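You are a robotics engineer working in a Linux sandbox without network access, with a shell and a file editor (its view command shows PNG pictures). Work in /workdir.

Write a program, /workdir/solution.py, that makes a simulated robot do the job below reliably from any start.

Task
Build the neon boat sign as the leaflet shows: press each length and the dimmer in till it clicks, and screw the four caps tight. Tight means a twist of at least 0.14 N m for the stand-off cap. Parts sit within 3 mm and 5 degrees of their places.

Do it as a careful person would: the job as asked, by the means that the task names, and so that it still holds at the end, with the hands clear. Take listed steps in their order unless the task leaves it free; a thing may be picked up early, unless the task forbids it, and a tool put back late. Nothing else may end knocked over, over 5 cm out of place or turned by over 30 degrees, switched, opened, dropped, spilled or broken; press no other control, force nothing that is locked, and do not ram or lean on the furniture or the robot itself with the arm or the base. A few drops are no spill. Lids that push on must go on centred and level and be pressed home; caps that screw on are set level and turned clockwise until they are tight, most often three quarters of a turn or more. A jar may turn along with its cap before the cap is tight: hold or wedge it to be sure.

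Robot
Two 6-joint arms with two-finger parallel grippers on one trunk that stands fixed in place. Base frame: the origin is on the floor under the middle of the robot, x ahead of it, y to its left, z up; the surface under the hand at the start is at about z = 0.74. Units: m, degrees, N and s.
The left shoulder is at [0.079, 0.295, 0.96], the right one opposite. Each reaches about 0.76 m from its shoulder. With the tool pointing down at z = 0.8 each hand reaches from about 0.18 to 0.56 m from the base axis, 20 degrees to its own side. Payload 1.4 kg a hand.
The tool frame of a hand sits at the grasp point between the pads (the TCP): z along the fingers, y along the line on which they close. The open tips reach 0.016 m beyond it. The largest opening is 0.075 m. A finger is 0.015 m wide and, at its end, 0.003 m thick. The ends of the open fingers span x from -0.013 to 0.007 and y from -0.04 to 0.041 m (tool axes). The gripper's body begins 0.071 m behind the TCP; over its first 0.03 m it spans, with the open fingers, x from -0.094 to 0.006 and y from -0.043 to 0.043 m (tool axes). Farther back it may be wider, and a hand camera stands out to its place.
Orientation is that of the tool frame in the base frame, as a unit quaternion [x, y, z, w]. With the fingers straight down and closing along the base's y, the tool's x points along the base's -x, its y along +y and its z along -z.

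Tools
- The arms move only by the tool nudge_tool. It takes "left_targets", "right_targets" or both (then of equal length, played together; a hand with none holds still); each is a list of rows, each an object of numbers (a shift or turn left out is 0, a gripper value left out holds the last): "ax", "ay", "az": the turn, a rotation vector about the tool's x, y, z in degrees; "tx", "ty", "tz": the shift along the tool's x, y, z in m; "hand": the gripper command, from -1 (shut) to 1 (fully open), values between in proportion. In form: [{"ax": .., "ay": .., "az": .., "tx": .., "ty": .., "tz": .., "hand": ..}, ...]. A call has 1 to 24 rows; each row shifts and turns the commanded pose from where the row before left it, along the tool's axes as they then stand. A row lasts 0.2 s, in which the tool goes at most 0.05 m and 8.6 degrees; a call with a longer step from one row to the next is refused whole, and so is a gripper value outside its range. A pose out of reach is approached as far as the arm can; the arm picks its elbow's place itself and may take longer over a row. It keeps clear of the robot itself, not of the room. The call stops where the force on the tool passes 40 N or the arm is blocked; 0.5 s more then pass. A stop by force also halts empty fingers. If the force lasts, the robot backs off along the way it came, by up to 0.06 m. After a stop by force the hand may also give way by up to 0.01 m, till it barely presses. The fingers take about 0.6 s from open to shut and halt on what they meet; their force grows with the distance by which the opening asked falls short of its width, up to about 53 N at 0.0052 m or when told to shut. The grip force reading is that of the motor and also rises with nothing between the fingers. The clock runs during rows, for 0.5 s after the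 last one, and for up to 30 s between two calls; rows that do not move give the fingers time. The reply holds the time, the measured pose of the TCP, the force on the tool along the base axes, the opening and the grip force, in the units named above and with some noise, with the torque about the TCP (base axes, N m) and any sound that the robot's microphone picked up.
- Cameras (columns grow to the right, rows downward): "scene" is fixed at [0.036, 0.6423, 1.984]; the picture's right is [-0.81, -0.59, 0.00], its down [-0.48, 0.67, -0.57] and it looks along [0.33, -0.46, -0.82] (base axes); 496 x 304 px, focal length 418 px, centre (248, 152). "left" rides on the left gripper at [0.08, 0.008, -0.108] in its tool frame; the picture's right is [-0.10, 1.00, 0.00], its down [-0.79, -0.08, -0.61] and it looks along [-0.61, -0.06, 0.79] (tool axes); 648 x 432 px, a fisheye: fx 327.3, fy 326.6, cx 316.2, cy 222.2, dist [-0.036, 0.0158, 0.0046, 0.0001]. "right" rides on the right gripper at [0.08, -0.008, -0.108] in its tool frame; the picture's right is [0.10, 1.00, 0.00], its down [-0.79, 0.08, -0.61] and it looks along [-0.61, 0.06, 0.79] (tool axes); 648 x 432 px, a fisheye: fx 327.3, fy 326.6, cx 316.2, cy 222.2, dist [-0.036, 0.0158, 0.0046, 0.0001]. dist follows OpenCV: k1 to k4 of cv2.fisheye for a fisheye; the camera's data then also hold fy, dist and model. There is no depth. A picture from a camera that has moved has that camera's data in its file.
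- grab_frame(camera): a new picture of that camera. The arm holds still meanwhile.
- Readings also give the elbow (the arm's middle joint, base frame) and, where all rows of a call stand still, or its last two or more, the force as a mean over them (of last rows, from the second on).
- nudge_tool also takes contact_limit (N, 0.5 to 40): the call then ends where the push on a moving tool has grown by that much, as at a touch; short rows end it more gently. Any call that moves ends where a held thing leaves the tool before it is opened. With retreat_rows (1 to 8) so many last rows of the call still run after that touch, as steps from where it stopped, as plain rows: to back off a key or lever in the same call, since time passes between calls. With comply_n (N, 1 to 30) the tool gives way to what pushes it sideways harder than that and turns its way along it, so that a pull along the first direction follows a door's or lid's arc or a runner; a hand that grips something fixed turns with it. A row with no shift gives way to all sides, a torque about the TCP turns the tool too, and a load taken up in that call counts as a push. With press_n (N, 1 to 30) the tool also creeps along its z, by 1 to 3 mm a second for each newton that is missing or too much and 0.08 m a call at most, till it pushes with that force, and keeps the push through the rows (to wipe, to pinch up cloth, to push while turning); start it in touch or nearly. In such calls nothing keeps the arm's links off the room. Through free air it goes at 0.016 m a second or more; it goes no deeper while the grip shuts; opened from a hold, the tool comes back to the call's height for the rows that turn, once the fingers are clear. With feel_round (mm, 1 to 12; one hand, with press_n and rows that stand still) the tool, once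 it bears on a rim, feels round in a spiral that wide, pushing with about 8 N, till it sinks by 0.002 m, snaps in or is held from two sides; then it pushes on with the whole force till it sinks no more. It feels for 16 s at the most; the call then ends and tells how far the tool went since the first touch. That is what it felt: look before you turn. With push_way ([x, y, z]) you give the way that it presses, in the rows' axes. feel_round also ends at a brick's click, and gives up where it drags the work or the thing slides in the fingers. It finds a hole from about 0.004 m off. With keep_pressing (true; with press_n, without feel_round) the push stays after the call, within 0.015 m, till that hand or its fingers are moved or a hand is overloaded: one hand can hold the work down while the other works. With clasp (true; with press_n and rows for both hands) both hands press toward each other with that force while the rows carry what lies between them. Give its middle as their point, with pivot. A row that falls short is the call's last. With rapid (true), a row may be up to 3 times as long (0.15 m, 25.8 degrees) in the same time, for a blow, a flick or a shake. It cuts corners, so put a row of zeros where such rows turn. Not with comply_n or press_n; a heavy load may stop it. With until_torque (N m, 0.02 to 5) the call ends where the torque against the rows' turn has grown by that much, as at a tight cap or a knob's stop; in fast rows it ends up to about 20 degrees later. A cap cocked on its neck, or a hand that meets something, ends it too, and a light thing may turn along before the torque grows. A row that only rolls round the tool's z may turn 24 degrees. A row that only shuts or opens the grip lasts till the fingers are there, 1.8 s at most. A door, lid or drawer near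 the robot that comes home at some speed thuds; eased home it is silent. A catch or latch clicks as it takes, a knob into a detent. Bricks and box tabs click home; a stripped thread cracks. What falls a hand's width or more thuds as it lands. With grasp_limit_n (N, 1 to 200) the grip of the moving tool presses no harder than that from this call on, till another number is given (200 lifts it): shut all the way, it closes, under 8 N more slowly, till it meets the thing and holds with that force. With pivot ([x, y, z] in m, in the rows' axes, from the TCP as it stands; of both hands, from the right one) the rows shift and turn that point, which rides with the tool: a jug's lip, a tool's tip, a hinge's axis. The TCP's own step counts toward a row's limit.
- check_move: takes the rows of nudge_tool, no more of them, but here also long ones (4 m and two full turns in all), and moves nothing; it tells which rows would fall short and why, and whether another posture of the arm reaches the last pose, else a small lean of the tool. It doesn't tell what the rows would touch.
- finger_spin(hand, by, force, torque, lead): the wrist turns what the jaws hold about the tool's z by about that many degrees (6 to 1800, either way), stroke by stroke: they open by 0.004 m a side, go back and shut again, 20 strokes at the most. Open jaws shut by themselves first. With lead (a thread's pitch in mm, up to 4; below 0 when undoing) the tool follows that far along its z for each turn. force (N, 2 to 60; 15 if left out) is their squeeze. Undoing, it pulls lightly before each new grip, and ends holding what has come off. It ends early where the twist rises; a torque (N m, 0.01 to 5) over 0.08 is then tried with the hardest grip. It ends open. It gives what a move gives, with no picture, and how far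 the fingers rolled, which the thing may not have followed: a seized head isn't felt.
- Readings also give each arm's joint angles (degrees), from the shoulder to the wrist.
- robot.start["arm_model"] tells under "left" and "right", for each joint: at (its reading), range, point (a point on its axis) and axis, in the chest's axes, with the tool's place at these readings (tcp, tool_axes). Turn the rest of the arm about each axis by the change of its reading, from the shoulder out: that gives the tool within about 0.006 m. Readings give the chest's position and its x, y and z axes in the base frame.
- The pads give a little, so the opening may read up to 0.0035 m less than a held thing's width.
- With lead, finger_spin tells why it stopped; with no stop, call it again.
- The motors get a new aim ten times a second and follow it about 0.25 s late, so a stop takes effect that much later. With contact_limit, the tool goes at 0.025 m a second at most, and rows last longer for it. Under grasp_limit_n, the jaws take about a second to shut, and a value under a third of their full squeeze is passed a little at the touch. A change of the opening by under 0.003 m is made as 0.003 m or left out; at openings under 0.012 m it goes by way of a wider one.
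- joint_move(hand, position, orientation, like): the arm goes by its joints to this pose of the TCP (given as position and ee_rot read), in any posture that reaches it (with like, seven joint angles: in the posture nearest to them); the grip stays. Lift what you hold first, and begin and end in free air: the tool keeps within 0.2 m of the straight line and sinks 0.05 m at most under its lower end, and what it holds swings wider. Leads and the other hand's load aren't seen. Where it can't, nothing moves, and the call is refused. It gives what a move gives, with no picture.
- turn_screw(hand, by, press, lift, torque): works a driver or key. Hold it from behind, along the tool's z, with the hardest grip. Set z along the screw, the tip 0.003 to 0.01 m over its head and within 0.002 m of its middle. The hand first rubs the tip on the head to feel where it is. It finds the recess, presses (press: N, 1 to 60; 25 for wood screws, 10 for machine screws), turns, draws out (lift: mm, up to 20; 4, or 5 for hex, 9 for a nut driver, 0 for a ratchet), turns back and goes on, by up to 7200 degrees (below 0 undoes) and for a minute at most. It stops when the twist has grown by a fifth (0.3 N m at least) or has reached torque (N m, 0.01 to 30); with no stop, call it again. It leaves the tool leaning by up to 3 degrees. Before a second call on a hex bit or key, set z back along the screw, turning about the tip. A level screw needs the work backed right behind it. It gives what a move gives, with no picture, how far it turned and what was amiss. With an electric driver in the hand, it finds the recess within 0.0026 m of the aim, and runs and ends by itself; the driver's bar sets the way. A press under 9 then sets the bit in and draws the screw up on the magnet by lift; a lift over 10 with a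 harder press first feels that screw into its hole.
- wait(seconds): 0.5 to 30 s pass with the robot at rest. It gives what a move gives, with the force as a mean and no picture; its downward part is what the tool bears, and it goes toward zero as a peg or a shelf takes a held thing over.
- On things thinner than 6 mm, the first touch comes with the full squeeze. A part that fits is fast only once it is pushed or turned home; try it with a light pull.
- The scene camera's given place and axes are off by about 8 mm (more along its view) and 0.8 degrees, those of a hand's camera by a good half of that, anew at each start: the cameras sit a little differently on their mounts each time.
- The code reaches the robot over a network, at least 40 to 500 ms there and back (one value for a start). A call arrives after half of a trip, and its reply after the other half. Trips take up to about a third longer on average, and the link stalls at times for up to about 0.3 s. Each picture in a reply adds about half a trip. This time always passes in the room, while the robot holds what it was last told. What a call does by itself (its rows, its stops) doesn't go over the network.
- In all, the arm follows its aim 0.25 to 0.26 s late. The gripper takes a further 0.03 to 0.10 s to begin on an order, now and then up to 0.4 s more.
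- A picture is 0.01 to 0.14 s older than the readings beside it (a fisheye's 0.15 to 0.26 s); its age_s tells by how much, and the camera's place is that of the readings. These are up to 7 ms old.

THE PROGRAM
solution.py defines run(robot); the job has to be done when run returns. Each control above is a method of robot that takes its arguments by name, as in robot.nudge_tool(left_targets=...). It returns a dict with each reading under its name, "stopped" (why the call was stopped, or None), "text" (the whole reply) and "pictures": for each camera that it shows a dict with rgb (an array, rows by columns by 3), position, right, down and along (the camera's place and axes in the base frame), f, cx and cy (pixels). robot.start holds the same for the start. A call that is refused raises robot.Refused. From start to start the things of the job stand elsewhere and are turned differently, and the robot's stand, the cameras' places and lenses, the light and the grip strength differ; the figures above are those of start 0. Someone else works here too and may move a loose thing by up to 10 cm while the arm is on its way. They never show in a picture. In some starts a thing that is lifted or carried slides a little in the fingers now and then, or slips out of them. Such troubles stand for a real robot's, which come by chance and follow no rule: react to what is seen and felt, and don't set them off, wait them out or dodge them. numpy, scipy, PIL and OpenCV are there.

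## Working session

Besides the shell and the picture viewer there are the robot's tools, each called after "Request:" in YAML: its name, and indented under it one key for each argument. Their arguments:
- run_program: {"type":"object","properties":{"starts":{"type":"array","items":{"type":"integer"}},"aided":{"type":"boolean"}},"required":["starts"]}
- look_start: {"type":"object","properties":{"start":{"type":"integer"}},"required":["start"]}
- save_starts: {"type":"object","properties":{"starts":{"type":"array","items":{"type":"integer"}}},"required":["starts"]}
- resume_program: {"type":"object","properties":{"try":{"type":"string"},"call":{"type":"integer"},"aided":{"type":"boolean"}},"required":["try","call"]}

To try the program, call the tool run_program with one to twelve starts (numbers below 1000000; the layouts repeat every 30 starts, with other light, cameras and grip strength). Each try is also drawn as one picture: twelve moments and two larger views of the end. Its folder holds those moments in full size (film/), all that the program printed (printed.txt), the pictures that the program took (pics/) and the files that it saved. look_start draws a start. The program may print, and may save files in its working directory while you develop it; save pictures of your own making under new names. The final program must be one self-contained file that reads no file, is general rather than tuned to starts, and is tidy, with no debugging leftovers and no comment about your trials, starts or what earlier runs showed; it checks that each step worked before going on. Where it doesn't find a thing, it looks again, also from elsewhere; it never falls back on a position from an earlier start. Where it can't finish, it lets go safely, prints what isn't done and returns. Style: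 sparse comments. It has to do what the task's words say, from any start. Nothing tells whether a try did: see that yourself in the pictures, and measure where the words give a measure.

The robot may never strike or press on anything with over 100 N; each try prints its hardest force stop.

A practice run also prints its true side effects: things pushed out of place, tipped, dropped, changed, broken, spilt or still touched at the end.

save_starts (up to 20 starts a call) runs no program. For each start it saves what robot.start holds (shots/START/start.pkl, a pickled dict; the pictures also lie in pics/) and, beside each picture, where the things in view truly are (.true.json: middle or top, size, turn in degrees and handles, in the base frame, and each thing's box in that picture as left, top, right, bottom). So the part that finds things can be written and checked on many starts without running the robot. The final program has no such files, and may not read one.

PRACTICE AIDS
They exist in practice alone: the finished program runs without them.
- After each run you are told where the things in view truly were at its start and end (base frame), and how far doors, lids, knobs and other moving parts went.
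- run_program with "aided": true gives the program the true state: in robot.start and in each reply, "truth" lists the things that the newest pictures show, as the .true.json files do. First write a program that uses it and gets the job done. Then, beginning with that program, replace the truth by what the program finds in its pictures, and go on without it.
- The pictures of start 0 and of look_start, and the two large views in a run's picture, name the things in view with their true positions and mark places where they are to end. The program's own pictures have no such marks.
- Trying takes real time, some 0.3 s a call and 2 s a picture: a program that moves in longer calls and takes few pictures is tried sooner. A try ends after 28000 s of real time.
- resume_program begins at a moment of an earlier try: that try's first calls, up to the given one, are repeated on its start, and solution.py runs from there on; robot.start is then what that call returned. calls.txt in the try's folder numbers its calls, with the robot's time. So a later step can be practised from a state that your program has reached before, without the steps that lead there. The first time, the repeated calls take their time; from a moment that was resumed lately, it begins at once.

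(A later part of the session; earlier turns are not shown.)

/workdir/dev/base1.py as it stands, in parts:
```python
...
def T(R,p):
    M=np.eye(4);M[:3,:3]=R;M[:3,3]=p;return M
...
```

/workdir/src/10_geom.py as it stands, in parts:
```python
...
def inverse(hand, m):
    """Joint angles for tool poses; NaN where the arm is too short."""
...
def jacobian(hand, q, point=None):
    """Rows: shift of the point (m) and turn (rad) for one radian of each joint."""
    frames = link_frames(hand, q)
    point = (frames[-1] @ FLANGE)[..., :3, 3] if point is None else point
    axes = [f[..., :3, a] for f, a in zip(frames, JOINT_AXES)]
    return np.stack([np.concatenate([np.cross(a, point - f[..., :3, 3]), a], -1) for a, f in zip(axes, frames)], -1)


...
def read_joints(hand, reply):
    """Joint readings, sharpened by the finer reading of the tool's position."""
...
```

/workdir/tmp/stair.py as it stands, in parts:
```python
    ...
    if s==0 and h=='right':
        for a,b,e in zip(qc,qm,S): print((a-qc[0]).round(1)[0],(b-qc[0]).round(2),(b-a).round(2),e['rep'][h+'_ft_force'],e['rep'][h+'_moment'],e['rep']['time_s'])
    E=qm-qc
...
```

```bash
cd /workdir && cat dev/ba.py && cat dev/fing2.py && cat tmp/kcal2.py && cat tmp/rot.py && cat solution.py
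```

```text
exec(open('dev/base1.py').read());exec(open('dev/cam.py').read())
from scipy.optimize import least_squares
def D(x): return T(rv(x[3:]),x[:3])
def smp(img,S): return cv2.remap(img,S[...,0].astype(np.float32),S[...,1].astype(np.float32),cv2.INTER_LINEAR,borderValue=np.nan)
def fillet(pts,r,n):
    pts=np.array(pts,float);out=[pts[0]]
    for a,b,c in zip(pts,pts[1:],pts[2:]):
        u=(a-b)/np.linalg.norm(a-b);v=(c-b)/np.linalg.norm(c-b);ang=np.arccos(u@v);d=r/np.tan(ang/2);m=(u+v)/np.linalg.norm(u+v);o=b+m*r/np.sin(ang/2)
        e1=b+u*d-o;s=-np.sign(u[0]*v[1]-u[1]*v[0])
        for t in np.linspace(0,np.pi-ang,12)*s: out.append(o+[e1[0]*np.cos(t)-e1[1]*np.sin(t),e1[0]*np.sin(t)+e1[1]*np.cos(t)])
    out=np.array(out+[pts[-1]]);s=np.r_[0,np.cumsum(np.linalg.norm(np.diff(out,axis=0),axis=1))];t=np.linspace(0,s[-1],n)
    return np.stack([np.interp(t,s,out[:,0]),np.interp(t,s,out[:,1])],1)
P0=dict(mast=[-65,-22,-65,118],pen=[-50,114,-14,114],deck=[-117,-44,-13,-44],hor=[50,-24,162,-24],g1=[70,-52,142,-52],g2=[86,-80,126,-80],
 jib=[-91,76,-153,-14,-91,-14,8],main=[-39,86,32,-14,-39,-14,8],hull=[-147,-46,-121,-76,-9,-76,17,-46,8],gull1=[23,110,48,94,73,110,8],gull2=[84,84,109,68,134,84,8],
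 sun=[106,-4,40],w1=[-71,-109,5,58],w2=[71,-109,5,58],dim=[-158,58,11,23])
NS=dict(mast=28,pen=8,deck=22,hor=24,g1=16,g2=9,jib=34,main=38,hull=38,gull1=13,gull2=13,sun=26,w1=32,w2=32,dim=28)
def curve(k,p,n):
    if k=='sun': t=np.linspace(0,np.pi,n);return np.stack([p[0]+p[2]*np.cos(t),p[1]+p[2]*np.sin(t)],1)
    if k[0]=='w': t=np.linspace(-1,1,n);return np.stack([p[0]+t*58,p[1]+p[2]*np.sin(t*58/p[3]*2*np.pi)],1)
    if k=='dim':
        c=[(p[0]+a*p[2],p[1]+b*p[3]) for a,b in((-1,-1),(1,-1),(1,1),(-1,1),(-1,-1))];return fillet(c,.1,n)
    if len(p)==4: return np.linspace(p[:2],p[2:],n)
    return fillet(np.reshape(p[:-1],(-1,2)),p[-1],n)
def model(par):
    P=[];Tn=[];W=[];K=[]
    for k,p in par.items():
        c=curve(k,p,NS[k]*4+1);P.append(c[2::4]);t=c[3::4]-c[1::4];Tn.append(t/np.linalg.norm(t,axis=1)[:,None]);W+=[1.5 if k=='dim' else 3]*NS[k];K+=[k]*NS[k]
    z=lambda a:np.c_[np.vstack(a),np.zeros(len(W))]
    return z(P)/1e3,z(Tn),np.array(W)/1e3,np.array(K)
def normals(c,M,P,Tn):
    uv=c.proj(app(M,P));t=c.proj(app(M,P+1e-3*Tn))-uv;n=np.stack([t[:,1],-t[:,0]],1);n/=np.linalg.norm(n,axis=1)[:,None]
    sc=np.sum(n*(c.proj(app(M,P+1e-3*np.cross(Tn,[0,0,1])))-uv),1)*1e3
    return uv,n*np.sign(sc)[:,None],abs(sc)
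def peak(G,s):
    k=G.argmax(1);i=np.arange(len(k));j=k.clip(2,len(s)-3);a,b,c=G[i,j-2],G[i,j],G[i,j+2]
    return s[j]+np.clip((a-c)/np.minimum(a-2*b+c,-1e-6),-2,2)*(s[1]-s[0])
def solve(c,M,P,Q,n,scale):
    for it in range(5):
        f=lambda P:np.sum((c.proj(app(M,P))-Q)*n,1)
        r=f(P);Jp=np.stack([(f(P+e*1e-5)-r)/1e-5 for e in np.eye(3)],1);J=np.c_[Jp,np.cross(P,Jp)];w=1/(1+(r/scale)**2)
        M=M@D(-np.linalg.solve(J.T@(J*w[:,None])+np.eye(6)*10,J.T@(w*r)))
    return M,r
def ridge(c,g,M,P,Tn,W,rng):
    uv,n,sc=normals(c,M,P,Tn);hw=np.maximum(W*sc/2,1.0)
    s=np.arange(-rng,rng+.01,.25);S=uv[:,None]+n[:,None]*s[:,None];o=(n*hw[:,None])[:,None]
    mid=(smp(g,S-.5*o)+smp(g,S+.5*o)+smp(g,S))/3;a=smp(g,S-2*o);b=smp(g,S+2*o)
    G=np.nan_to_num(mid-(a+b)/2);k=G.argmax(1);i=np.arange(len(k))
    good=(G[i,k]>12)&(k>0)&(k<len(s)-1)&(abs(a-b)[i,k]<.5*G[i,k])&(W*sc>1.2)
    return uv+n*peak(G,s)[:,None],n,good
t=np.linspace(-1,1,40)[1:-1]
EP=np.array([[a*.18,s*.135,0] for s in(-1,1) for a in t]+[[s*.18,a*.135,0] for s in(-1,1) for a in t]);EN=np.array([[0,s,0] for s in(-1,1) for a in t]+[[s,0,0] for s in(-1,1) for a in t],float)
def edge(c,g,M,rng):
    uv,n,sc=normals(c,M,EP,np.cross([0,0,1],EN));s=np.arange(-rng,rng+.01,.25);S=uv[:,None]+n[:,None]*s[:,None];o=n[:,None]*1.
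    G=np.nan_to_num(smp(g,S+o)-smp(g,S-o));k=G.argmax(1);i=np.arange(len(k))
    far=np.sum((inv(M)[:3,3]-EP)*EN,1)<0
    return uv+n*peak(G,s)[:,None],n,(G[i,k]>15)&(k>0)&(k<len(s)-1)&far
def coarse(c,M,P,g):
    T0=np.zeros((150,200),np.float32);best=None
    c2=Cam.__new__(Cam);c2.__dict__=dict(c.__dict__);c2.rgb=g
    I=rectify(c2,M,(-.26,.26),(-.21,.21),0,0.002);I=np.clip(cv2.morphologyEx(I,cv2.MORPH_TOPHAT,np.ones((5,5))),0,30);I=cv2.GaussianBlur(I,(0,0),1.2)
    for sc in (.88,.92,.96,1,1.04,1.08,1.12):
      for a in range(-6,7,2):
        Q=P@rz(a).T*sc;T0[:]=0;T0[np.round(75-Q[:,1]*500).astype(int).clip(0,149),np.round(100+Q[:,0]*500).astype(int).clip(0,199)]=1
        r=cv2.matchTemplate(I,T0,cv2.TM_CCORR);_,m,_,(x,y)=cv2.minMaxLoc(r)
        if best is None or m>best[0]: best=(m,a,sc,(x-30)*.002,(30-y)*.002)
    _,a,sc,x,y=best;cp=inv(M)[:3,3];o=np.array([x,y,0]);o=cp+(o-cp)/sc
    return M@T(rz(a),o)
def track(c,M,par,first=True):
    f=c.rgb.astype(np.float32);g=cv2.GaussianBlur(f[...,2]*.5+f[...,1]*.5,(0,0),.7);gg=cv2.GaussianBlur(f[...,1],(0,0),.6)
    P,Tn,W,K=model(par)
    if first: M=coarse(c,M,P,g)
    for rng in ((8,6,4,3,2.5) if first else (3,2.5)):
        Q,n,good=ridge(c,g,M,P,Tn,W,rng)
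        M,r=solve(c,M,P[good],Q[good],n[good],rng/5)
    return M,(Q,n,good),edge(c,gg,M,5),np.median(abs(r))
if __name__=='__main__':
    V=[]
    for s,B in ((9,T(rz(-90),[0.395,-0.05,0.766])),(0,T(rz(-90),[0.495,-0.05,0.766])),(2,T(rz(-97),[0.394,-0.061,0.766]))):
        for e in pickle.load(open(f'runs/005_start{s}/log.pkl','rb')):
            if e['tag']=='board': c=Cam(e['pic']);V.append(dict(s=s,e=e,c=c,M=inv(c.pose)@B,B=B))
    par,V0=pickle.load(open('tmp/ba.pkl','rb'))
    for v,v0 in zip(V,V0): v['M']=v0['M']
    keys=list(par);cut=np.cumsum([len(par[k]) for k in keys])[:-1]
    for it in range(8):
        for v in V: v['M'],v['r'],v['ed'],v['res']=track(v['c'],v['M'],par,False)
        G=[v for v in V if v['r'][2].sum()>90 and v['res']<(.7 if it<2 else .35)]
        print(it,len(G),np.median([v['res'] for v in G]))
        x0=np.concatenate([par[k] for k in keys]);up=lambda x:dict(zip(keys,np.split(x,cut)))
        Pm=model(par)[0];dP=np.stack([(model(up(x0+np.eye(len(x0))[i]*.01))[0]-Pm)/.01 for i in range(len(x0))],-1)
        H=np.eye(len(x0))*.5;b=np.zeros(len(x0))
        for v in G:
            c,M=v['c'],v['M'];Q,n,g=v['r'];Q2,n2,g2=v['ed'];P=np.vstack([Pm[g],EP[g2]]);Q=np.vstack([Q[g],Q2[g2]]);n=np.vstack([n[g],n2[g2]])
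            f=lambda M,P:np.sum((c.proj(app(M,P))-Q)*n,1)
            r=f(M,P);Jp=np.stack([(f(M,P+e*1e-5)-r)/1e-5 for e in np.eye(3)],1);Jx=np.c_[Jp,np.cross(P,Jp)]
            Jm=np.einsum('ni,nij->nj',Jp,np.concatenate([dP[g],np.zeros((g2.sum(),3,len(x0)))]))
            w=1/np.sqrt(1+(r/(1.5 if it<3 else .6))**2);Jx*=w[:,None];Jm*=w[:,None];r=r*w
            Pj=np.linalg.pinv(Jx);Jm-=Jx@(Pj@Jm);r-=Jx@(Pj@r);H+=Jm.T@Jm;b+=Jm.T@r
        par=up(x0-np.linalg.solve(H,b))
    for k in keys: print(k,par[k].round(2).tolist())
    for v in V: v['M'],v['r'],v['ed'],v['res']=track(v['c'],v['M'],par,False)
    #print([(int(v['r'][2].sum()),round(float(v['res']),2)) for v in V])
    pickle.dump((par,[dict(s=v['s'],e=v['e'],M=v['M'],B=v['B'],n=v['r'][2].sum(),res=v['res']) for v in V]),open('tmp/ba.pkl','wb'))
src=open('dev/ba.py').read().split("if __name__")[0];exec(src)
X0=pickle.load(open('tmp/X0.pkl','rb'))
# vertices: tip inner-front, tip outer-front, knee, shoulder, tip back, base back ; per finger sign
F0=np.array([[[3,0,16],[3,2,16],[3,6.5,-4],[7,22,-50],[-3,0,16],[-47,0,-31]]]*2,float)
SEG=[(0,1,2,.3,.7),(1,2,7,.1,.9),(2,3,10,.08,.85),(5,4,14,.1,.95)]
def pts(F,w,h):
    P=[];Tn=[]
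    for k,s in enumerate((1,-1)):
        s*=SIDE[h];V=F[k]*[1,s,1]/1e3+[0,s*w/2,0]
        for a,b,n,t0,t1 in SEG:
            t=np.linspace(t0,t1,n)[:,None];P.append(V[a]+t*(V[b]-V[a]));d=(V[b]-V[a])/np.linalg.norm(V[b]-V[a]);Tn+=[d*s]*n
    return np.vstack(P),np.array(Tn)
def nrm(c,M,P,Tn):
    uv=c.proj(app(M,P));t=c.proj(app(M,P+1e-3*Tn))-uv;n=np.stack([t[:,1],-t[:,0]],1);return uv,n/np.linalg.norm(n,axis=1)[:,None]
def meas(c,f,M,P,Tn,rng):
    uv,n=nrm(c,M,P,Tn);s=np.arange(-rng,rng+.01,.25);S=uv[:,None]+n[:,None]*s[:,None];o=n[:,None]*1.2
    G=np.nan_to_num(smp(f,S+o)-smp(f,S-o));k=G.argmax(1)
    return uv+n*peak(G,s)[:,None],n,(G.max(1)>15)&(k>0)&(k<len(s)-1)
S=[]
for s in (0,3,4,6,8,17,19,22):
    L=[e for e in pickle.load(open(f'runs/006_start{s}/log.pkl','rb')) if e['tag']=='fing']
    for h in ('left','right'):
        E=[e for e in L if e['hand']==h][:4];V=[(Cam(e['pic']),cv2.GaussianBlur(e['pic']['rgb'][...,1].astype(np.float32),(0,0),.6),e['rep'][h+'_width']) for e in E]
        M=inv(X0[h]);g=np.arange(-12,12.1,1.5)/1e3;d=np.stack(np.meshgrid(g,g,g),-1).reshape(-1,1,3);sc=0
        for c,f,w in V:
            P,Tn=pts(F0,w,h);uv,n=nrm(c,M,P,Tn);U=c.proj(app(M,P+d));sc=sc+np.clip(np.nan_to_num(smp(f,U+3*n)-smp(f,U-3*n)),-30,30).sum(1)
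        S.append(dict(s=s,h=h,V=V,x=np.r_[d[sc.argmax(),0],0,0,0]))
F=F0.copy()
for it,rng in enumerate((8,6,4,3,2.5,2.5,2.5,2.5)):
    nF=F.size;N=nF+6*len(S);H=np.zeros((N,N));b=np.zeros(N);R=[]
    pw=np.full(F.shape,1/5.**2);pw[:,:,2]=1/2**2;pw[:,[0,1,4],2]=100;pw[:,0,1]=1;pw=pw.ravel();H[np.arange(nF),np.arange(nF)]+=pw;b[:nF]+=pw*(F-F0).ravel()
    for i,e in enumerate(S):
        ix=np.r_[np.arange(nF),nF+6*i+np.arange(6)];w6=1/np.array([.005]*3+[.005]*3)**2;H[ix[nF:],ix[nF:]]+=w6;b[ix[nF:]]+=w6*e['x']
        Mx=lambda x:D(np.r_[0,0,0,x[3:]])@inv(X0[e['h']])@T(np.eye(3),x[:3])
        for c,f,w in e['V']:
            Q,n,g=meas(c,f,Mx(e['x']),*pts(F,w,e['h']),rng)
            fn=lambda z:np.sum((c.proj(app(Mx(z[nF:]),pts(z[:nF].reshape(F.shape),w,e['h'])[0]))-Q)*n,1)[g]
            z=np.r_[F.ravel(),e['x']];r=fn(z);J=np.stack([(fn(z+d*1e-5)-r)/1e-5 for d in np.eye(len(z))],1);wt=1/(1+(r/(rng/6))**2)/.5**2
            H[np.ix_(ix,ix)]+=J.T@(J*wt[:,None]);b[ix]+=J.T@(wt*r);R.append(r)
    dz=-np.linalg.solve(H,b);F=F+dz[:nF].reshape(F.shape)
    for i,e in enumerate(S): e['x']=e['x']+dz[nF+6*i:nF+6*i+6]
    R=np.concatenate(R);print(it,len(R),np.median(abs(R)))
print(F.round(2))
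for e in S: print(e['s'],e['h'],(e['x'][:3]*1e3).round(1),np.degrees(e['x'][3:]).round(2))
import pickle
exec(open('src/10_geom.py').read())
from scipy.optimize import least_squares
np.set_printoptions(precision=3,suppress=True,linewidth=200)
par,V=pickle.load(open('tmp/ba.pkl','rb'));X0=pickle.load(open('tmp/X0.pkl','rb'))
S=[]
for s in (9,0,2):
  for h in ('left','right'):
    W=[v for v in V if v['s']==s and v['e']['hand']==h]
    q=np.array([read_joints(h,v['e']['rep']) for v in W]);qc=inverse(h,np.array([v['e']['cmd'] for v in W]))
    S.append(dict(s=s,h=h,q=q,qc=qc,g=weight_torque(h,q),M=np.array([v['M'] for v in W]),B=W[0]['B']))
DB=np.array([.35,1.7,1.3,1.2,1.05,.85])
E=np.vstack([d['qc']-d['q'] for d in S]);G=np.vstack([d['g'] for d in S])
dq=np.vstack([np.r_[np.zeros((1,6)),np.diff(d['qc'],axis=0)] for d in S])
for j in range(6):
    m=abs(dq[:,j])>6;sg=np.sign(dq[m,j]);A=np.c_[sg,sg*abs(G[m,j]),np.ones(m.sum()),G[m,j]];c=np.linalg.lstsq(A,E[m,j],rcond=None)[0]
    print('joint',j,'band,band*g,bias,bias*g',c,'sd',(A@c-E[m,j]).std().round(2),'g range',G[:,j].min().round(1),G[:,j].max().round(1))
def run(sig,label):
    def res(x,show=False):
        out=[];st=x[:19];pr=[st*.01]
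        for i,d in enumerate(S):
            p=x[28+i*21:28+i*21+21];b=x[19+i//2*3:22+i//2*3]
            dr=np.clip((d['qc']-d['q'])/DB*1.3,-1,1)
            qq=d['q']+p[:6]*sig[0]+st[:6]*d['g']+st[6:12]*dr+st[12:18]*np.tanh(d['g']/.1)*[0,0,0,1,1,1]
            root=pose(None,arm_root(d['h']));F=link_frames(d['h'],qq)
            Tl=F[-1]@FLANGE
            Tl=shifted(Tl,(F[2][:,:3,3]-F[1][:,:3,3])*p[18]*sig[5]+(F[3][:,:3,3]-F[2][:,:3,3])*p[19]*sig[5]+(F[4][:,:3,3]-F[3][:,:3,3])*p[20]*sig[5])
            Tl=root@twist(p[6:12]*np.repeat(sig[1:3],3))@inv(root)@Tl
            Tc=Tl@twist(p[12:18]*np.repeat(sig[3:5],3))@X0[d['h']]
            B=d['B']@twist(np.r_[b[:2]*.0003,st[18]*.001,0,0,b[2]*.005]);Em=Tc@d['M']@inv(B);pt=Tl[:,:3,3]
            out.append(np.c_[((Em[:,:3,:3]@pt[...,None])[...,0]+Em[:,:3,3]-pt)/.0003,np.degrees(untwist(Em)[:,3:])/.07]);pr+=[p,b*.7]
            if show: print('  ',d['s'],d['h'],(out[-1].std(0)*[.3,.3,.3,.07,.07,.07]).round(2),'off',(p[:6]*sig[0]).round(1),'base',(p[6:9]*sig[1]*1e3).round(1),np.degrees(p[9:12]*sig[2]).round(2),'fl',(p[12:15]*sig[3]*1e3).round(0),np.degrees(p[15:18]*sig[4]).round(1),(p[18:]*sig[5]*1e3).round(1))
        if show: print('   sag',st[:6],'lash',st[6:12],'glash',st[12:18],'z',st[18])
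        return np.r_[np.ravel(out),np.concatenate(pr)]
    o=least_squares(res,np.zeros(28+21*6),max_nfev=8);print(label,'cost',o.cost);res(o.x,True)
run([1,.003,.01,.01,.06,.003],'all')
run([1,1e-6,1e-6,.01,.06,1e-6],'nobase')
import sys,cv2,numpy as np
out,cols,scale=sys.argv[1],int(sys.argv[2]),float(sys.argv[3])
ims=[cv2.resize(cv2.imread(f)[::-1,::-1],None,fx=scale,fy=scale,interpolation=cv2.INTER_CUBIC) for f in sys.argv[4:]]
for i,f in zip(ims,sys.argv[4:]): cv2.putText(i,f.split('/')[-1],(5,20),0,.6,(0,255,255),2)
h,w=ims[0].shape[:2];rows=(len(ims)+cols-1)//cols
M=np.zeros((rows*h,cols*w,3),np.uint8)
for k,i in enumerate(ims): M[k//cols*h:k//cols*h+h,k%cols*w:k%cols*w+w]=i
cv2.imwrite(out,M)
import numpy as np, cv2, pickle, time
from scipy.spatial.transform import Rotation as Rot
np.set_printoptions(precision=4,suppress=True,linewidth=200)
def T(R,p):
    M=np.eye(4);M[:3,:3]=R;M[:3,3]=p;return M
def rv(v): return Rot.from_rotvec(v).as_matrix()
def rx(a): return rv([np.radians(a),0,0])
def ry(a): return rv([0,np.radians(a),0])
def rz(a): return rv([0,0,np.radians(a)])
DOWN=np.diag([-1.,1,-1])
SIDE={'left':1,'right':-1}
R0=np.array([[0,0,1.],[0,1,0],[-1,0,0]])
def fk(hand,q):
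    M=T(rz(q[0]),[0.06,0.3*SIDE[hand],0.96])@T(ry(q[1]),[0.02,0,0])@T(ry(q[2]),[0,0,0.264])@T(ry(q[3]),[0.245,0,0.06])@T(rz(q[4]),[0.0741,0,0])@T(rx(q[5]),[0,0,0])
    return M@T(R0,[0.1663,0,-0.044])
def ik(hand,M):
    R=M[:3,:3];W=M[:3,3]-0.1663*R[:,2]-0.044*R[:,0]-np.array([0.06,0.3*SIDE[hand],0.96])
    q1=np.arctan2(W[1],W[0]);r=np.hypot(W[0],W[1])-0.02
    A=rv([0,0,-q1])@R
    q5=np.arcsin(np.clip(A[1,2],-1,1));pitch=np.arctan2(-A[2,2],A[0,2])
    B=rv([0,0,-q5])@rv([0,-pitch,0])@A
    q6=np.arctan2(B[2,1],B[1,1])
    u=r-0.0741*np.cos(pitch);v=W[2]+0.0741*np.sin(pitch)
    a,b=0.264,np.hypot(0.245,0.06);d=np.hypot(u,v)
    if d>a+b: return None
    q2=np.arctan2(u,v)-np.arccos((a*a+d*d-b*b)/(2*a*d))
    q3=np.pi/2-np.arccos((a*a+b*b-d*d)/(2*a*b))+np.arctan2(0.06,0.245)
    return np.degrees([q1,q2,q3,pitch-q2-q3,q5,q6])
def qread(hand,rep):
    j=rep[hand+'_joint angles'];s=SIDE[hand]
    return np.array([-s*j[0],j[1],j[3]-90,j[4],s*(j[5]-90),-s*j[6]])
def ok(q): return q is not None and -68<q[2]<75 and abs(q[3])<84 and abs(q[4])<80 and abs(q[5])<113 and -80<q[1]<110
LOG=[]
class Arm:
    def __init__(s,robot,hand):
        s.r=robot;s.h=hand;s.last=robot.start;s.cmd=s.meas()
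    def meas(s,rep=None):
        rep=rep or s.last
        return T(Rot.from_quat(rep[s.h+'_ee_rot']).as_matrix(),rep[s.h+'_position'])
    def rows(s,poses,hand=None):
        out=[];cur=s.cmd
        for nx in poses:
            t=cur[:3,:3].T@(nx[:3,3]-cur[:3,3]);a=np.degrees(Rot.from_matrix(cur[:3,:3].T@nx[:3,:3]).as_rotvec())
            row={k:float(v) for k,v in zip(('tx','ty','tz','ax','ay','az'),(*t,*a))}
            if hand is not None: row['hand']=hand
            out.append(row);cur=nx
        return out
    def play(s,poses,hand=None,tag='',**kw):
        rows=s.rows(poses,hand)
        for i in range(0,len(rows),24):
            s.last=s.r.nudge_tool(**{s.h+'_targets':rows[i:i+24]},**kw)
        s.cmd=poses[-1].copy()
        LOG.append(dict(tag=tag,hand=s.h,cmd=s.cmd,rep={k:v for k,v in s.last.items() if k!='pictures'}))
        return s.last
    def line(s,goal,step=0.04,turn=8.0,minrows=1):
        d=np.linalg.norm(goal[:3,3]-s.cmd[:3,3]);w=Rot.from_matrix(s.cmd[:3,:3].T@goal[:3,:3]).as_rotvec()
        n=int(max(minrows,np.ceil(d/step),np.ceil(np.degrees(np.linalg.norm(w))/turn)))
        return [T(s.cmd[:3,:3]@rv(w*i/n),s.cmd[:3,3]+(goal[:3,3]-s.cmd[:3,3])*i/n) for i in range(1,n+1)]
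    def go(s,goal,step=0.04,turn=8.0,hand=None,minrows=1,**kw):
        return s.play(s.line(goal,step,turn,minrows),hand,**kw)
    def goq(s,q,hold=0,**kw):
        q0=ik(s.h,s.cmd);n=1
        while True:
            P=[fk(s.h,q0+(q-q0)*i/n) for i in range(n+1)]
            if all(np.linalg.norm(a[:3,3]-b[:3,3])<0.045 and Rot.from_matrix(a[:3,:3].T@b[:3,:3]).magnitude()<np.radians(8.3) for a,b in zip(P,P[1:])): break
            n+=1
        return s.play(P[1:]+[P[-1]]*hold,**kw)
    def look(s,cam=None,tag=''):
        rep=s.r.grab_frame(camera=cam or s.h)
        LOG.append(dict(tag=tag,hand=s.h,cmd=s.cmd,pic=rep['pictures'][cam or s.h],truth=rep.get('truth'),rep={k:v for k,v in s.last.items() if k!='pictures'}))
        return rep
def run(robot):
    t0=time.time()
    L=Arm(robot,'left');R=Arm(robot,'right')
    for A in (L,R):
        A.goq(ik(A.h,T(rz(10*SIDE[A.h])@ry(20)@DOWN,[0.36,0.42*SIDE[A.h],0.84])))
        for w in (1,.5,0,-.4,-.68,-1):
            A.play([A.cmd]*3,hand=w);A.look(tag='fing')
    L.goq(ik('left',T(rz(-60)@ry(-45)@DOWN,[0.36,0.10,0.92])),hand=0)
    R.goq(ik('right',T(rz(70)@ry(-10)@DOWN,[0.37,-0.02,0.92])),hand=1);R.look(tag='other')
    R.goq(ik('right',T(rz(90)@ry(-30)@DOWN,[0.37,-0.03,0.89])),hand=1);R.look(tag='other')
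    L.goq(ik('left',T(rz(0)@DOWN,[0.37,0.08,0.88])),hand=-1);R.look(tag='other')
    print(time.time()-t0)
    pickle.dump(LOG,open('log.pkl','wb'))
```

View /workdir/start0/pics/000_scene.png

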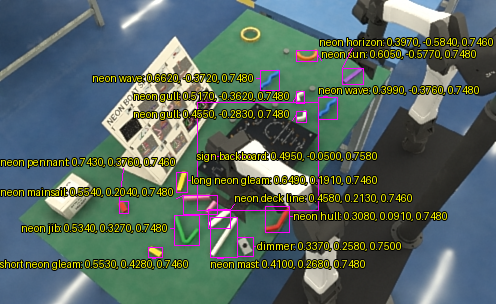

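```bash
cd /workdir && ls runs/004_start0/pics | head -80; ls runs/005_start0 runs/005_start0/pics | head -20; cat shots/0/pics/000_scene.true.json | head -60; cat tmp/lay.py
```

```text
000_left.json
000_left.png
000_right.json
000_right.png
000_scene.json
000_scene.png
002_right.json
002_right.png
004_right.json
004_right.png
007_right.json
007_right.png
009_right.json
009_right.png
011_right.json
011_right.png
014_right.json
014_right.png
016_right.json
016_right.png
018_right.json
018_right.png
021_right.json
021_right.png
023_right.json
023_right.png
025_right.json
025_right.png
028_right.json
028_right.png
030_right.json
030_right.png
033_right.json
033_right.png
035_right.json
035_right.png
039_left.json
039_left.png
042_left.json
042_left.png
044_left.json
044_left.png
047_left.json
047_left.png
049_left.json
049_left.png
050_scene.json
050_scene.png
runs/005_start0:
calls.txt
film
film.png
log.pkl
pics
printed.txt
solution.py

runs/005_start0/pics:
000_left.json
000_left.png
000_right.json
000_right.png
000_scene.json
000_scene.png
050_left.json
050_left.png
053_left.json
053_left.png
{"time_s": 0.0, "things": [{"name": "sign backboard", "centre": [0.495, -0.05, 0.758], "size": [0.36, 0.27, 0.036], "yaw": -90.0, "tilt": 0, "foot_top_z": [0.74, 0.776], "box": [197, 102, 318, 210]}, {"name": "neon wave", "centre": [0.399, -0.376, 0.748], "size": [0.121, 0.022, 0.015], "yaw": -92.0, "tilt": 0, "foot_top_z": [0.74, 0.755], "box": [318, 97, 337, 119]}, {"name": "neon wave", "centre": [0.662, -0.372, 0.748], "size": [0.121, 0.022, 0.015], "yaw": 89.0, "tilt": 0, "foot_top_z": [0.74, 0.755], "box": [260, 70, 279, 90]}, {"name": "neon hull", "centre": [0.308, 0.091, 0.748], "size": [0.173, 0.04, 0.015], "yaw": -84.0, "tilt": 0, "foot_top_z": [0.74, 0.755], "box": [265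, 206, 289, 232]}, {"name": "neon deck line", "centre": [0.458, 0.213, 0.746], "size": [0.104, 0.012, 0.015], "yaw": -102.0, "tilt": 90, "foot_top_z": [0.74, 0.752], "box": [208, 209, 230, 228]}, {"name": "neon mast", "centre": [0.41, 0.268, 0.748], "size": [0.012, 0.14, 0.015], "yaw": 5.0, "tilt": 0, "foot_top_z": [0.74, 0.755], "box": [210, 217, 237, 257]}, {"name": "neon pennant", "centre": [0.743, 0.376, 0.746], "size": [0.036, 0.012, 0.015], "yaw": 158.0, "tilt": 90, "foot_top_z": [0.74, 0.752], "box": [119, 201, 128, 213]}, {"name": "neon mainsail", "centre": [0.554, 0.204, 0.748], "size": [0.072, 0.107, 0.015], "yaw": -88.0, "tilt": 0, "foot_top_z": [0.74, 0.755], "box": [183, 195, 217, 214]}, {"name": "neon jib", "centre": [0.534, 0.327, 0.748], "size": [0.064, 0.097, 0.015], "yaw": -88.0, "tilt": 0, "foot_top_z": [0.74, 0.755], "box": [174, 215, 199, 245]}, {"name": "neon sun", "centre": [0.605, -0.577, 0.748], "size": [0.092, 0.046, 0.015], "yaw": 45.0, "tilt": 0, "foot_top_z": [0.74, 0.755], "box": [296, 50, 317, 61]}, {"name": "neon horizon", "centre": [0.397, -0.584, 0.746], "size": [0.112, 0.012, 0.015], "yaw": 77.0, "tilt": 90, "foot_top_z": [0.74, 0.752], "box": [342, 68, 363, 84]}, {"name": "long neon gleam", "centre": [0.649, 0.191, 0.746], "size": [0.072, 0.012, 0.015], "yaw": 115.0, "tilt": 90, "foot_top_z": [0.74, 0.752], "box": [176, 172, 187, 192]}, {"name": "short neon gleam", "centre": [0.553, 0.428, 0.746], "size": [0.04, 0.012, 0.015], "yaw": 7.0, "tilt": 90, "foot_top_z": [0.74, 0.752], "box": [148, 247, 162, 257]}, {"name": "neon gull", "centre": [0.455, -0.283, 0.748], "size": [0.055, 0.025, 0.015], "yaw": -98.0, "tilt": 0, "foot_top_z": [0.74, 0.755], "box": [296, 111, 306, 122]}, {"name": "neon gull", "centre": [0.517, -0.362, 0.748], "size":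 [0.055, 0.025, 0.015], "yaw": 102.0, "tilt": 0, "foot_top_z": [0.74, 0.755], "box": [296, 91, 304, 103]}, {"name": "dimmer", "centre": [0.337, 0.258, 0.75], "size": [0.026, 0.05, 0.021], "yaw": 63.0, "tilt": 0, "foot_top_z": [0.74, 0.761], "box": [237, 237, 253, 256]}]}import json,pickle,numpy as np,cv2
col={'wave':(255,120,0),'hull':(0,0,255),'deck':(255,255,255),'mast':(200,200,200),'pennant':(0,0,255),'mainsail':(200,130,255),'jib':(0,200,0),'sun':(0,140,255),'horizon':(255,0,160),'gleam':(0,255,255),'gull':(255,255,255),'dimmer':(130,130,130),'backboard':(90,90,90)}
W,H=360,220
M=np.zeros((6*H,5*W,3),np.uint8)
for s in range(30):
    things={}
    for c in ('scene','left','right'):
        for t in json.load(open(f'shots/{s}/pics/000_{c}.true.json'))['things']:
            things[(t['name'],tuple(t['centre']))]=t
    I=np.zeros((H,W,3),np.uint8)+20
    P=lambda x,y:(int(W/2-(y+0.05)*240),int(H-5-x*240))
    for t in things.values():
        k=[c for n,c in col.items() if n in t['name']][0]
        a=np.radians(t['yaw']);u=np.array([np.cos(a),np.sin(a)]);v=np.array([-u[1],u[0]]);c=np.array(t['centre'][:2])
        pts=[P(*(c+i*u*t['size'][0]/2+j*v*t['size'][1]/2)) for i,j in((1,1),(1,-1),(-1,-1),(-1,1))]
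        cv2.polylines(I,[np.array(pts)],True,k,1)
        cv2.line(I,P(*c),P(*(c+v*0.03)),k,1)
    for y in(.3,-.3): cv2.circle(I,P(.06,y),4,(255,255,255),-1);cv2.circle(I,P(.06,y),int(.5*240),(60,60,60),1)
    cv2.putText(I,str(s),(3,15),0,.5,(255,255,255));I[-1]=255;I[:,-1]=255
    M[s//5*H:s//5*H+H,s%5*W:s%5*W+W]=I
cv2.imwrite('tmp/a.png',M)
```

```bash
cd /workdir && python3 tmp/rot.py tmp/a.png 3 1.0 runs/004_start0/pics/{009,014,018,023,028,033}_right.png runs/004_start0/pics/{039,044,049}_left.png
```

```text
(no output)
```

View /workdir/tmp/a.png

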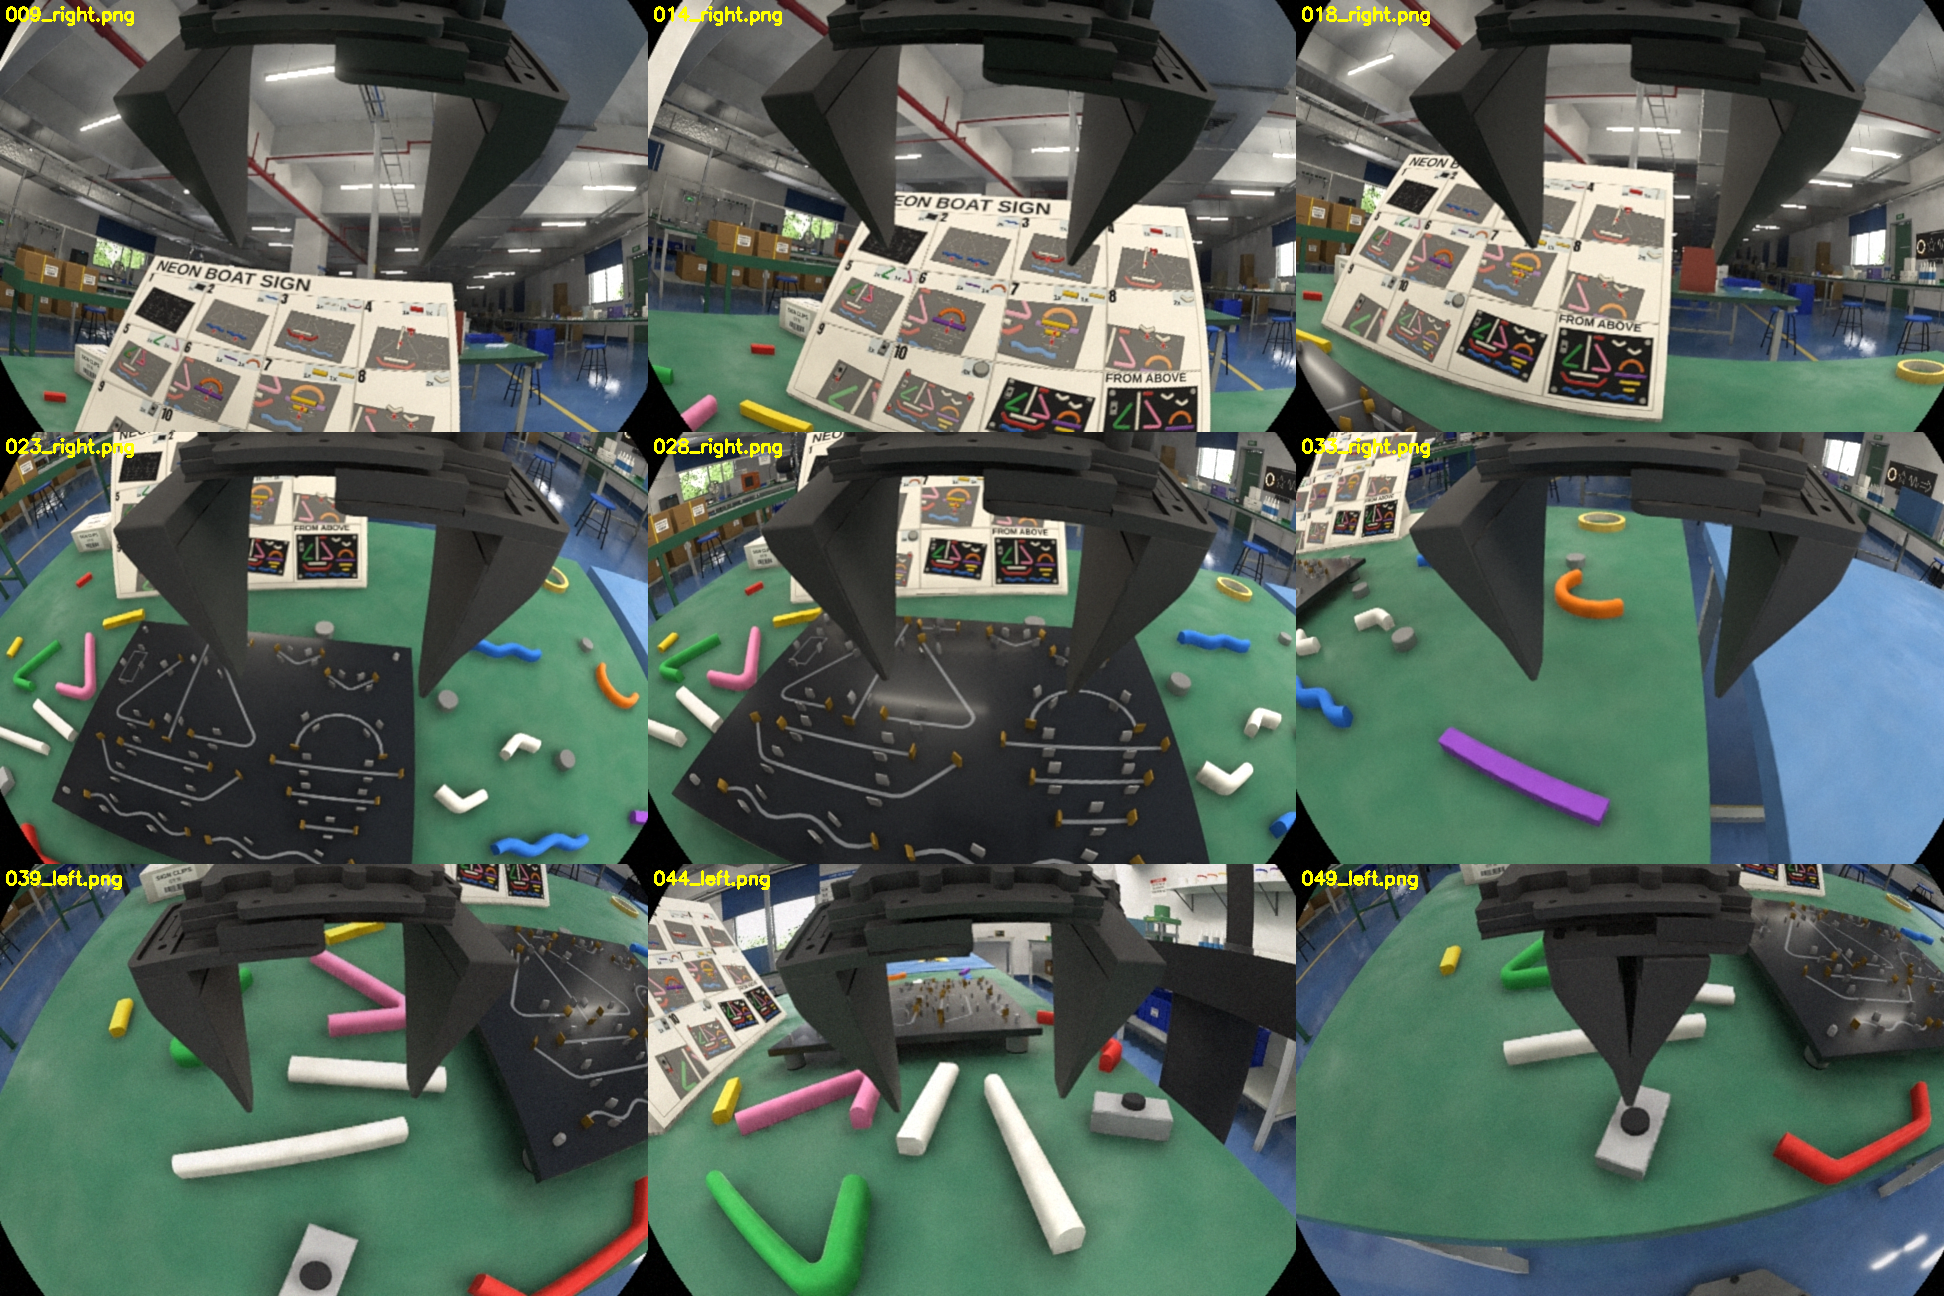

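```bash
cd /workdir && cat > tmp/t.py <<'E'
import pickle
exec(open('src/10_geom.py').read());exec(open('dev/cam.py').read().replace('def inv','def inv_'));T=pose
X0=pickle.load(open('tmp/X0.pkl','rb'))
ims=[]
for s in (0,4):
  L=[e for e in pickle.load(open(f'runs/006_start{s}/log.pkl','rb')) if e['tag']=='other']
  for e in L:
    ims.append(e['pic']['rgb'][::-1,::-1,::-1])
im=np.vstack([np.hstack(ims[:3]),np.hstack(ims[3:])])
im=(255*(im/255.)**.7).astype(np.uint8)
cv2.imwrite('tmp/a.png',im)
np.set_printoptions(precision=2,suppress=True,linewidth=200)
E=[];Tq=[]
for s in (0,2,9):
  for e in pickle.load(open(f'runs/005_start{s}/log.pkl','rb')):
    if e['tag'] in('stair','move'):
        h=e['hand'];q=read_joints(h,e['rep']);qc=inverse(h,e['cmd'])
        E.append(np.r_[s,h=='left',qc-q]);Tq.append(jacobian(h,q).T@np.r_[e['rep'][h+'_ft_force'],e['rep'][h+'_moment']])
E=np.array(E);Tq=np.array(Tq)
for s in (0,2,9):
  for l in (0,1):
    m=(E[:,0]==s)&(E[:,1]==l)
    if m.sum()<5: continue
    o=[]
    for j in range(6):
        A=np.c_[np.radians(E[m,2+j]),np.ones(m.sum())];c=np.linalg.lstsq(A,Tq[m,j],rcond=None)[0];o.append('%.1f %+.2f (%.2f)'%(*c,(A@c-Tq[m,j]).std()))
    print(s,l,m.sum(),' | '.join(o))
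L=[e for e in pickle.load(open(f'runs/005_start0/log.pkl','rb')) if e['tag']=='stair']
print(len(L))
q0=None
for e in L[:42]:
    h=e['hand'];q=read_joints(h,e['rep']);qc=inverse(h,e['cmd'])
    if q0 is None:q0=qc
    print(h[0],qc-q0,q-q0)
E
python3 tmp/t.py
```

```text
0 0 59 -10.8 +0.01 (0.38) | 30.7 +0.28 (0.50) | -114.5 -0.14 (0.70) | 81.1 +0.21 (1.09) | -8.4 -0.01 (0.16) | -10.2 +0.02 (0.18)
0 1 59 -42.3 +0.08 (0.49) | 28.3 +0.25 (0.52) | -108.8 -0.04 (0.88) | 38.7 +0.31 (1.47) | -11.4 +0.05 (0.21) | -3.7 +0.01 (0.17)
2 0 59 -23.8 +0.04 (0.32) | 29.5 +0.13 (0.47) | -114.3 -0.42 (0.60) | 83.0 +0.22 (0.87) | -10.4 +0.01 (0.17) | -9.8 +0.03 (0.14)
2 1 59 -25.4 -0.15 (0.50) | 22.7 +0.28 (0.42) | -107.0 -0.36 (0.91) | 80.9 +0.12 (0.92) | -10.0 +0.01 (0.16) | -4.4 +0.06 (0.18)
9 0 59 -20.1 -0.00 (0.31) | 24.7 +0.20 (0.44) | -116.3 -0.06 (0.85) | 61.1 +0.33 (0.95) | -7.3 -0.01 (0.16) | -9.3 +0.02 (0.14)
9 1 59 -26.8 -0.04 (0.43) | 25.2 +0.30 (0.45) | -120.3 -0.17 (0.92) | 67.9 +0.33 (1.13) | -9.5 +0.02 (0.15) | -4.1 +0.06 (0.18)
74
l [0. 0. 0. 0. 0. 0.] [ 0.12 -1.44  1.62  1.47  0.11  1.5 ]
l [ 0.6  0.6 -0.6  0.6  0.6  0.6] [ 0.14 -1.09  0.95  1.36  0.17  0.99]
l [ 1.2  1.2 -1.2  1.2  1.2  1.2] [ 0.79 -0.16  0.05  1.52  0.19  1.1 ]
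l [ 1.8  1.8 -1.8  1.8  1.8  1.8] [ 1.29  0.16 -0.14  1.51  0.79  1.1 ]
l [ 2.4  2.4 -2.4  2.4  2.4  2.4] [ 1.9   0.84 -0.89  1.68  1.4   1.6 ]
l [ 3.  3. -3.  3.  3.  3.] [ 2.5   1.68 -1.77  1.77  1.9   2.2 ]
l [ 3.6  3.6 -3.6  3.6  3.6  3.6] [ 3.12  2.37 -2.67  2.58  2.51  2.8 ]
l [ 4.2  4.2 -4.2  4.2  4.2  4.2] [ 3.73  3.09 -3.49  3.25  3.11  3.41]
l [ 4.8  4.8 -4.8  4.8  4.8  4.8] [ 4.4   3.79 -4.34  3.99  3.7   3.9 ]
l [ 4.2  4.2 -4.2  4.2  4.2  4.2] [ 4.15  3.78 -4.43  4.12  3.78  3.9 ]
l [ 3.6  3.6 -3.6  3.6  3.6  3.6] [ 4.02  3.75 -4.39  4.07  3.61  3.9 ]
l [ 3.  3. -3.  3.  3.  3.] [ 3.45  3.78 -4.27  3.97  3.58  3.8 ]
l [ 2.4  2.4 -2.4  2.4  2.4  2.4] [ 2.96  3.68 -3.45  3.79  3.38  3.3 ]
l [ 1.8  1.8 -1.8  1.8  1.8  1.8] [ 2.07  3.67 -2.98  3.37  2.78  2.8 ]
l [ 1.2  1.2 -1.2  1.2  1.2  1.2] [ 1.63  3.13 -2.06  2.51  2.21  2.21]
l [ 0.6  0.6 -0.6  0.6  0.6  0.6] [ 1.09  2.95 -2.06  2.3   1.4   1.6 ]
l [-0.  0.  0. -0.  0.  0.] [ 0.41  2.16 -1.17  1.48  1.    1.1 ]
l [-0.6 -0.6  0.6 -0.6 -0.6 -0.6] [-0.2   1.54 -0.36  0.81  0.4   0.4 ]
l [-1.2 -1.2  1.2 -1.2 -1.2 -1.2] [-0.71  0.69  0.42  0.06 -0.11 -0.2 ]
l [-1.8 -1.8  1.8 -1.8 -1.8 -1.8] [-1.46  0.39  0.81 -0.35 -0.78 -0.89]
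l [-2.4 -2.4  2.4 -2.4 -2.4 -2.4] [-1.77 -0.45  1.55 -1.19 -1.59 -1.29]
l [-3. -3.  3. -3. -3. -3.] [-2.4  -0.93  1.93 -1.53 -2.2  -2.  ]
l [-3.6 -3.6  3.6 -3.6 -3.6 -3.6] [-3.17 -1.49  2.43 -1.95 -2.79 -2.5 ]
l [-4.2 -4.2  4.2 -4.2 -4.2 -4.2] [-3.75 -1.98  2.73 -2.29 -3.33 -3.1 ]
l [-4.8 -4.8  4.8 -4.8 -4.8 -4.8] [-4.33 -2.95  3.83 -3.31 -4.02 -3.9 ]
l [-4.2 -4.2  4.2 -4.2 -4.2 -4.2] [-4.11 -2.93  3.83 -3.43 -4.   -3.9 ]
l [-3.6 -3.6  3.6 -3.6 -3.6 -3.6] [-3.97 -2.94  3.84 -3.41 -3.89 -3.79]
l [-3. -3.  3. -3. -3. -3.] [-3.45 -2.93  3.88 -3.38 -3.72 -3.7 ]
l [-2.4 -2.4  2.4 -2.4 -2.4 -2.4] [-2.84 -2.87  3.83 -3.29 -3.52 -3.2 ]
l [-1.8 -1.8  1.8 -1.8 -1.8 -1.8] [-2.29 -2.82  3.65 -3.21 -2.9  -2.5 ]
l [-1.2 -1.2  1.2 -1.2 -1.2 -1.2] [-1.68 -2.81  2.8  -2.67 -2.19 -2.  ]
l [-0.6 -0.6  0.6 -0.6 -0.6 -0.6] [-1.2  -2.13  1.96 -1.89 -1.4  -1.8 ]
l [-0.  0.  0. -0.  0.  0.] [-0.49 -1.25  1.33 -1.31 -1.1  -1.1 ]
l [ 0.6  0.6 -0.6  0.6  0.6  0.6] [ 0.22 -1.01  1.05 -0.92 -0.49 -0.3 ]
l [ 1.2  1.2 -1.2  1.2  1.2  1.2] [ 0.61 -0.53  0.58 -0.27  0.4   0.21]
l [ 1.8  1.8 -1.8  1.8  1.8  1.8] [ 1.32  0.52 -0.67  0.51  0.81  0.91]
l [ 2.4  2.4 -2.4  2.4  2.4  2.4] [ 1.99  0.88 -0.94  0.99  1.39  1.7 ]
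r [27.81  0.    0.   -0.   -0.   27.81] [27.66 -0.91  0.84  1.17  0.08 26.8 ]
r [28.41  0.6  -0.6   0.6   0.6  28.41] [28.03 -0.75  0.42  1.19  0.11 27.71]
r [29.01  1.2  -1.2   1.2   1.2  29.01] [28.59 -0.14 -0.18  1.27  0.19 28.2 ]
r [29.61  1.8  -1.8   1.8   1.8  29.61] [29.3   0.37 -0.75  1.4   0.8  28.7 ]
r [30.21  2.4  -2.4   2.4   2.4  30.21] [29.79  0.68 -0.94  1.4   1.49 29.2 ]
```

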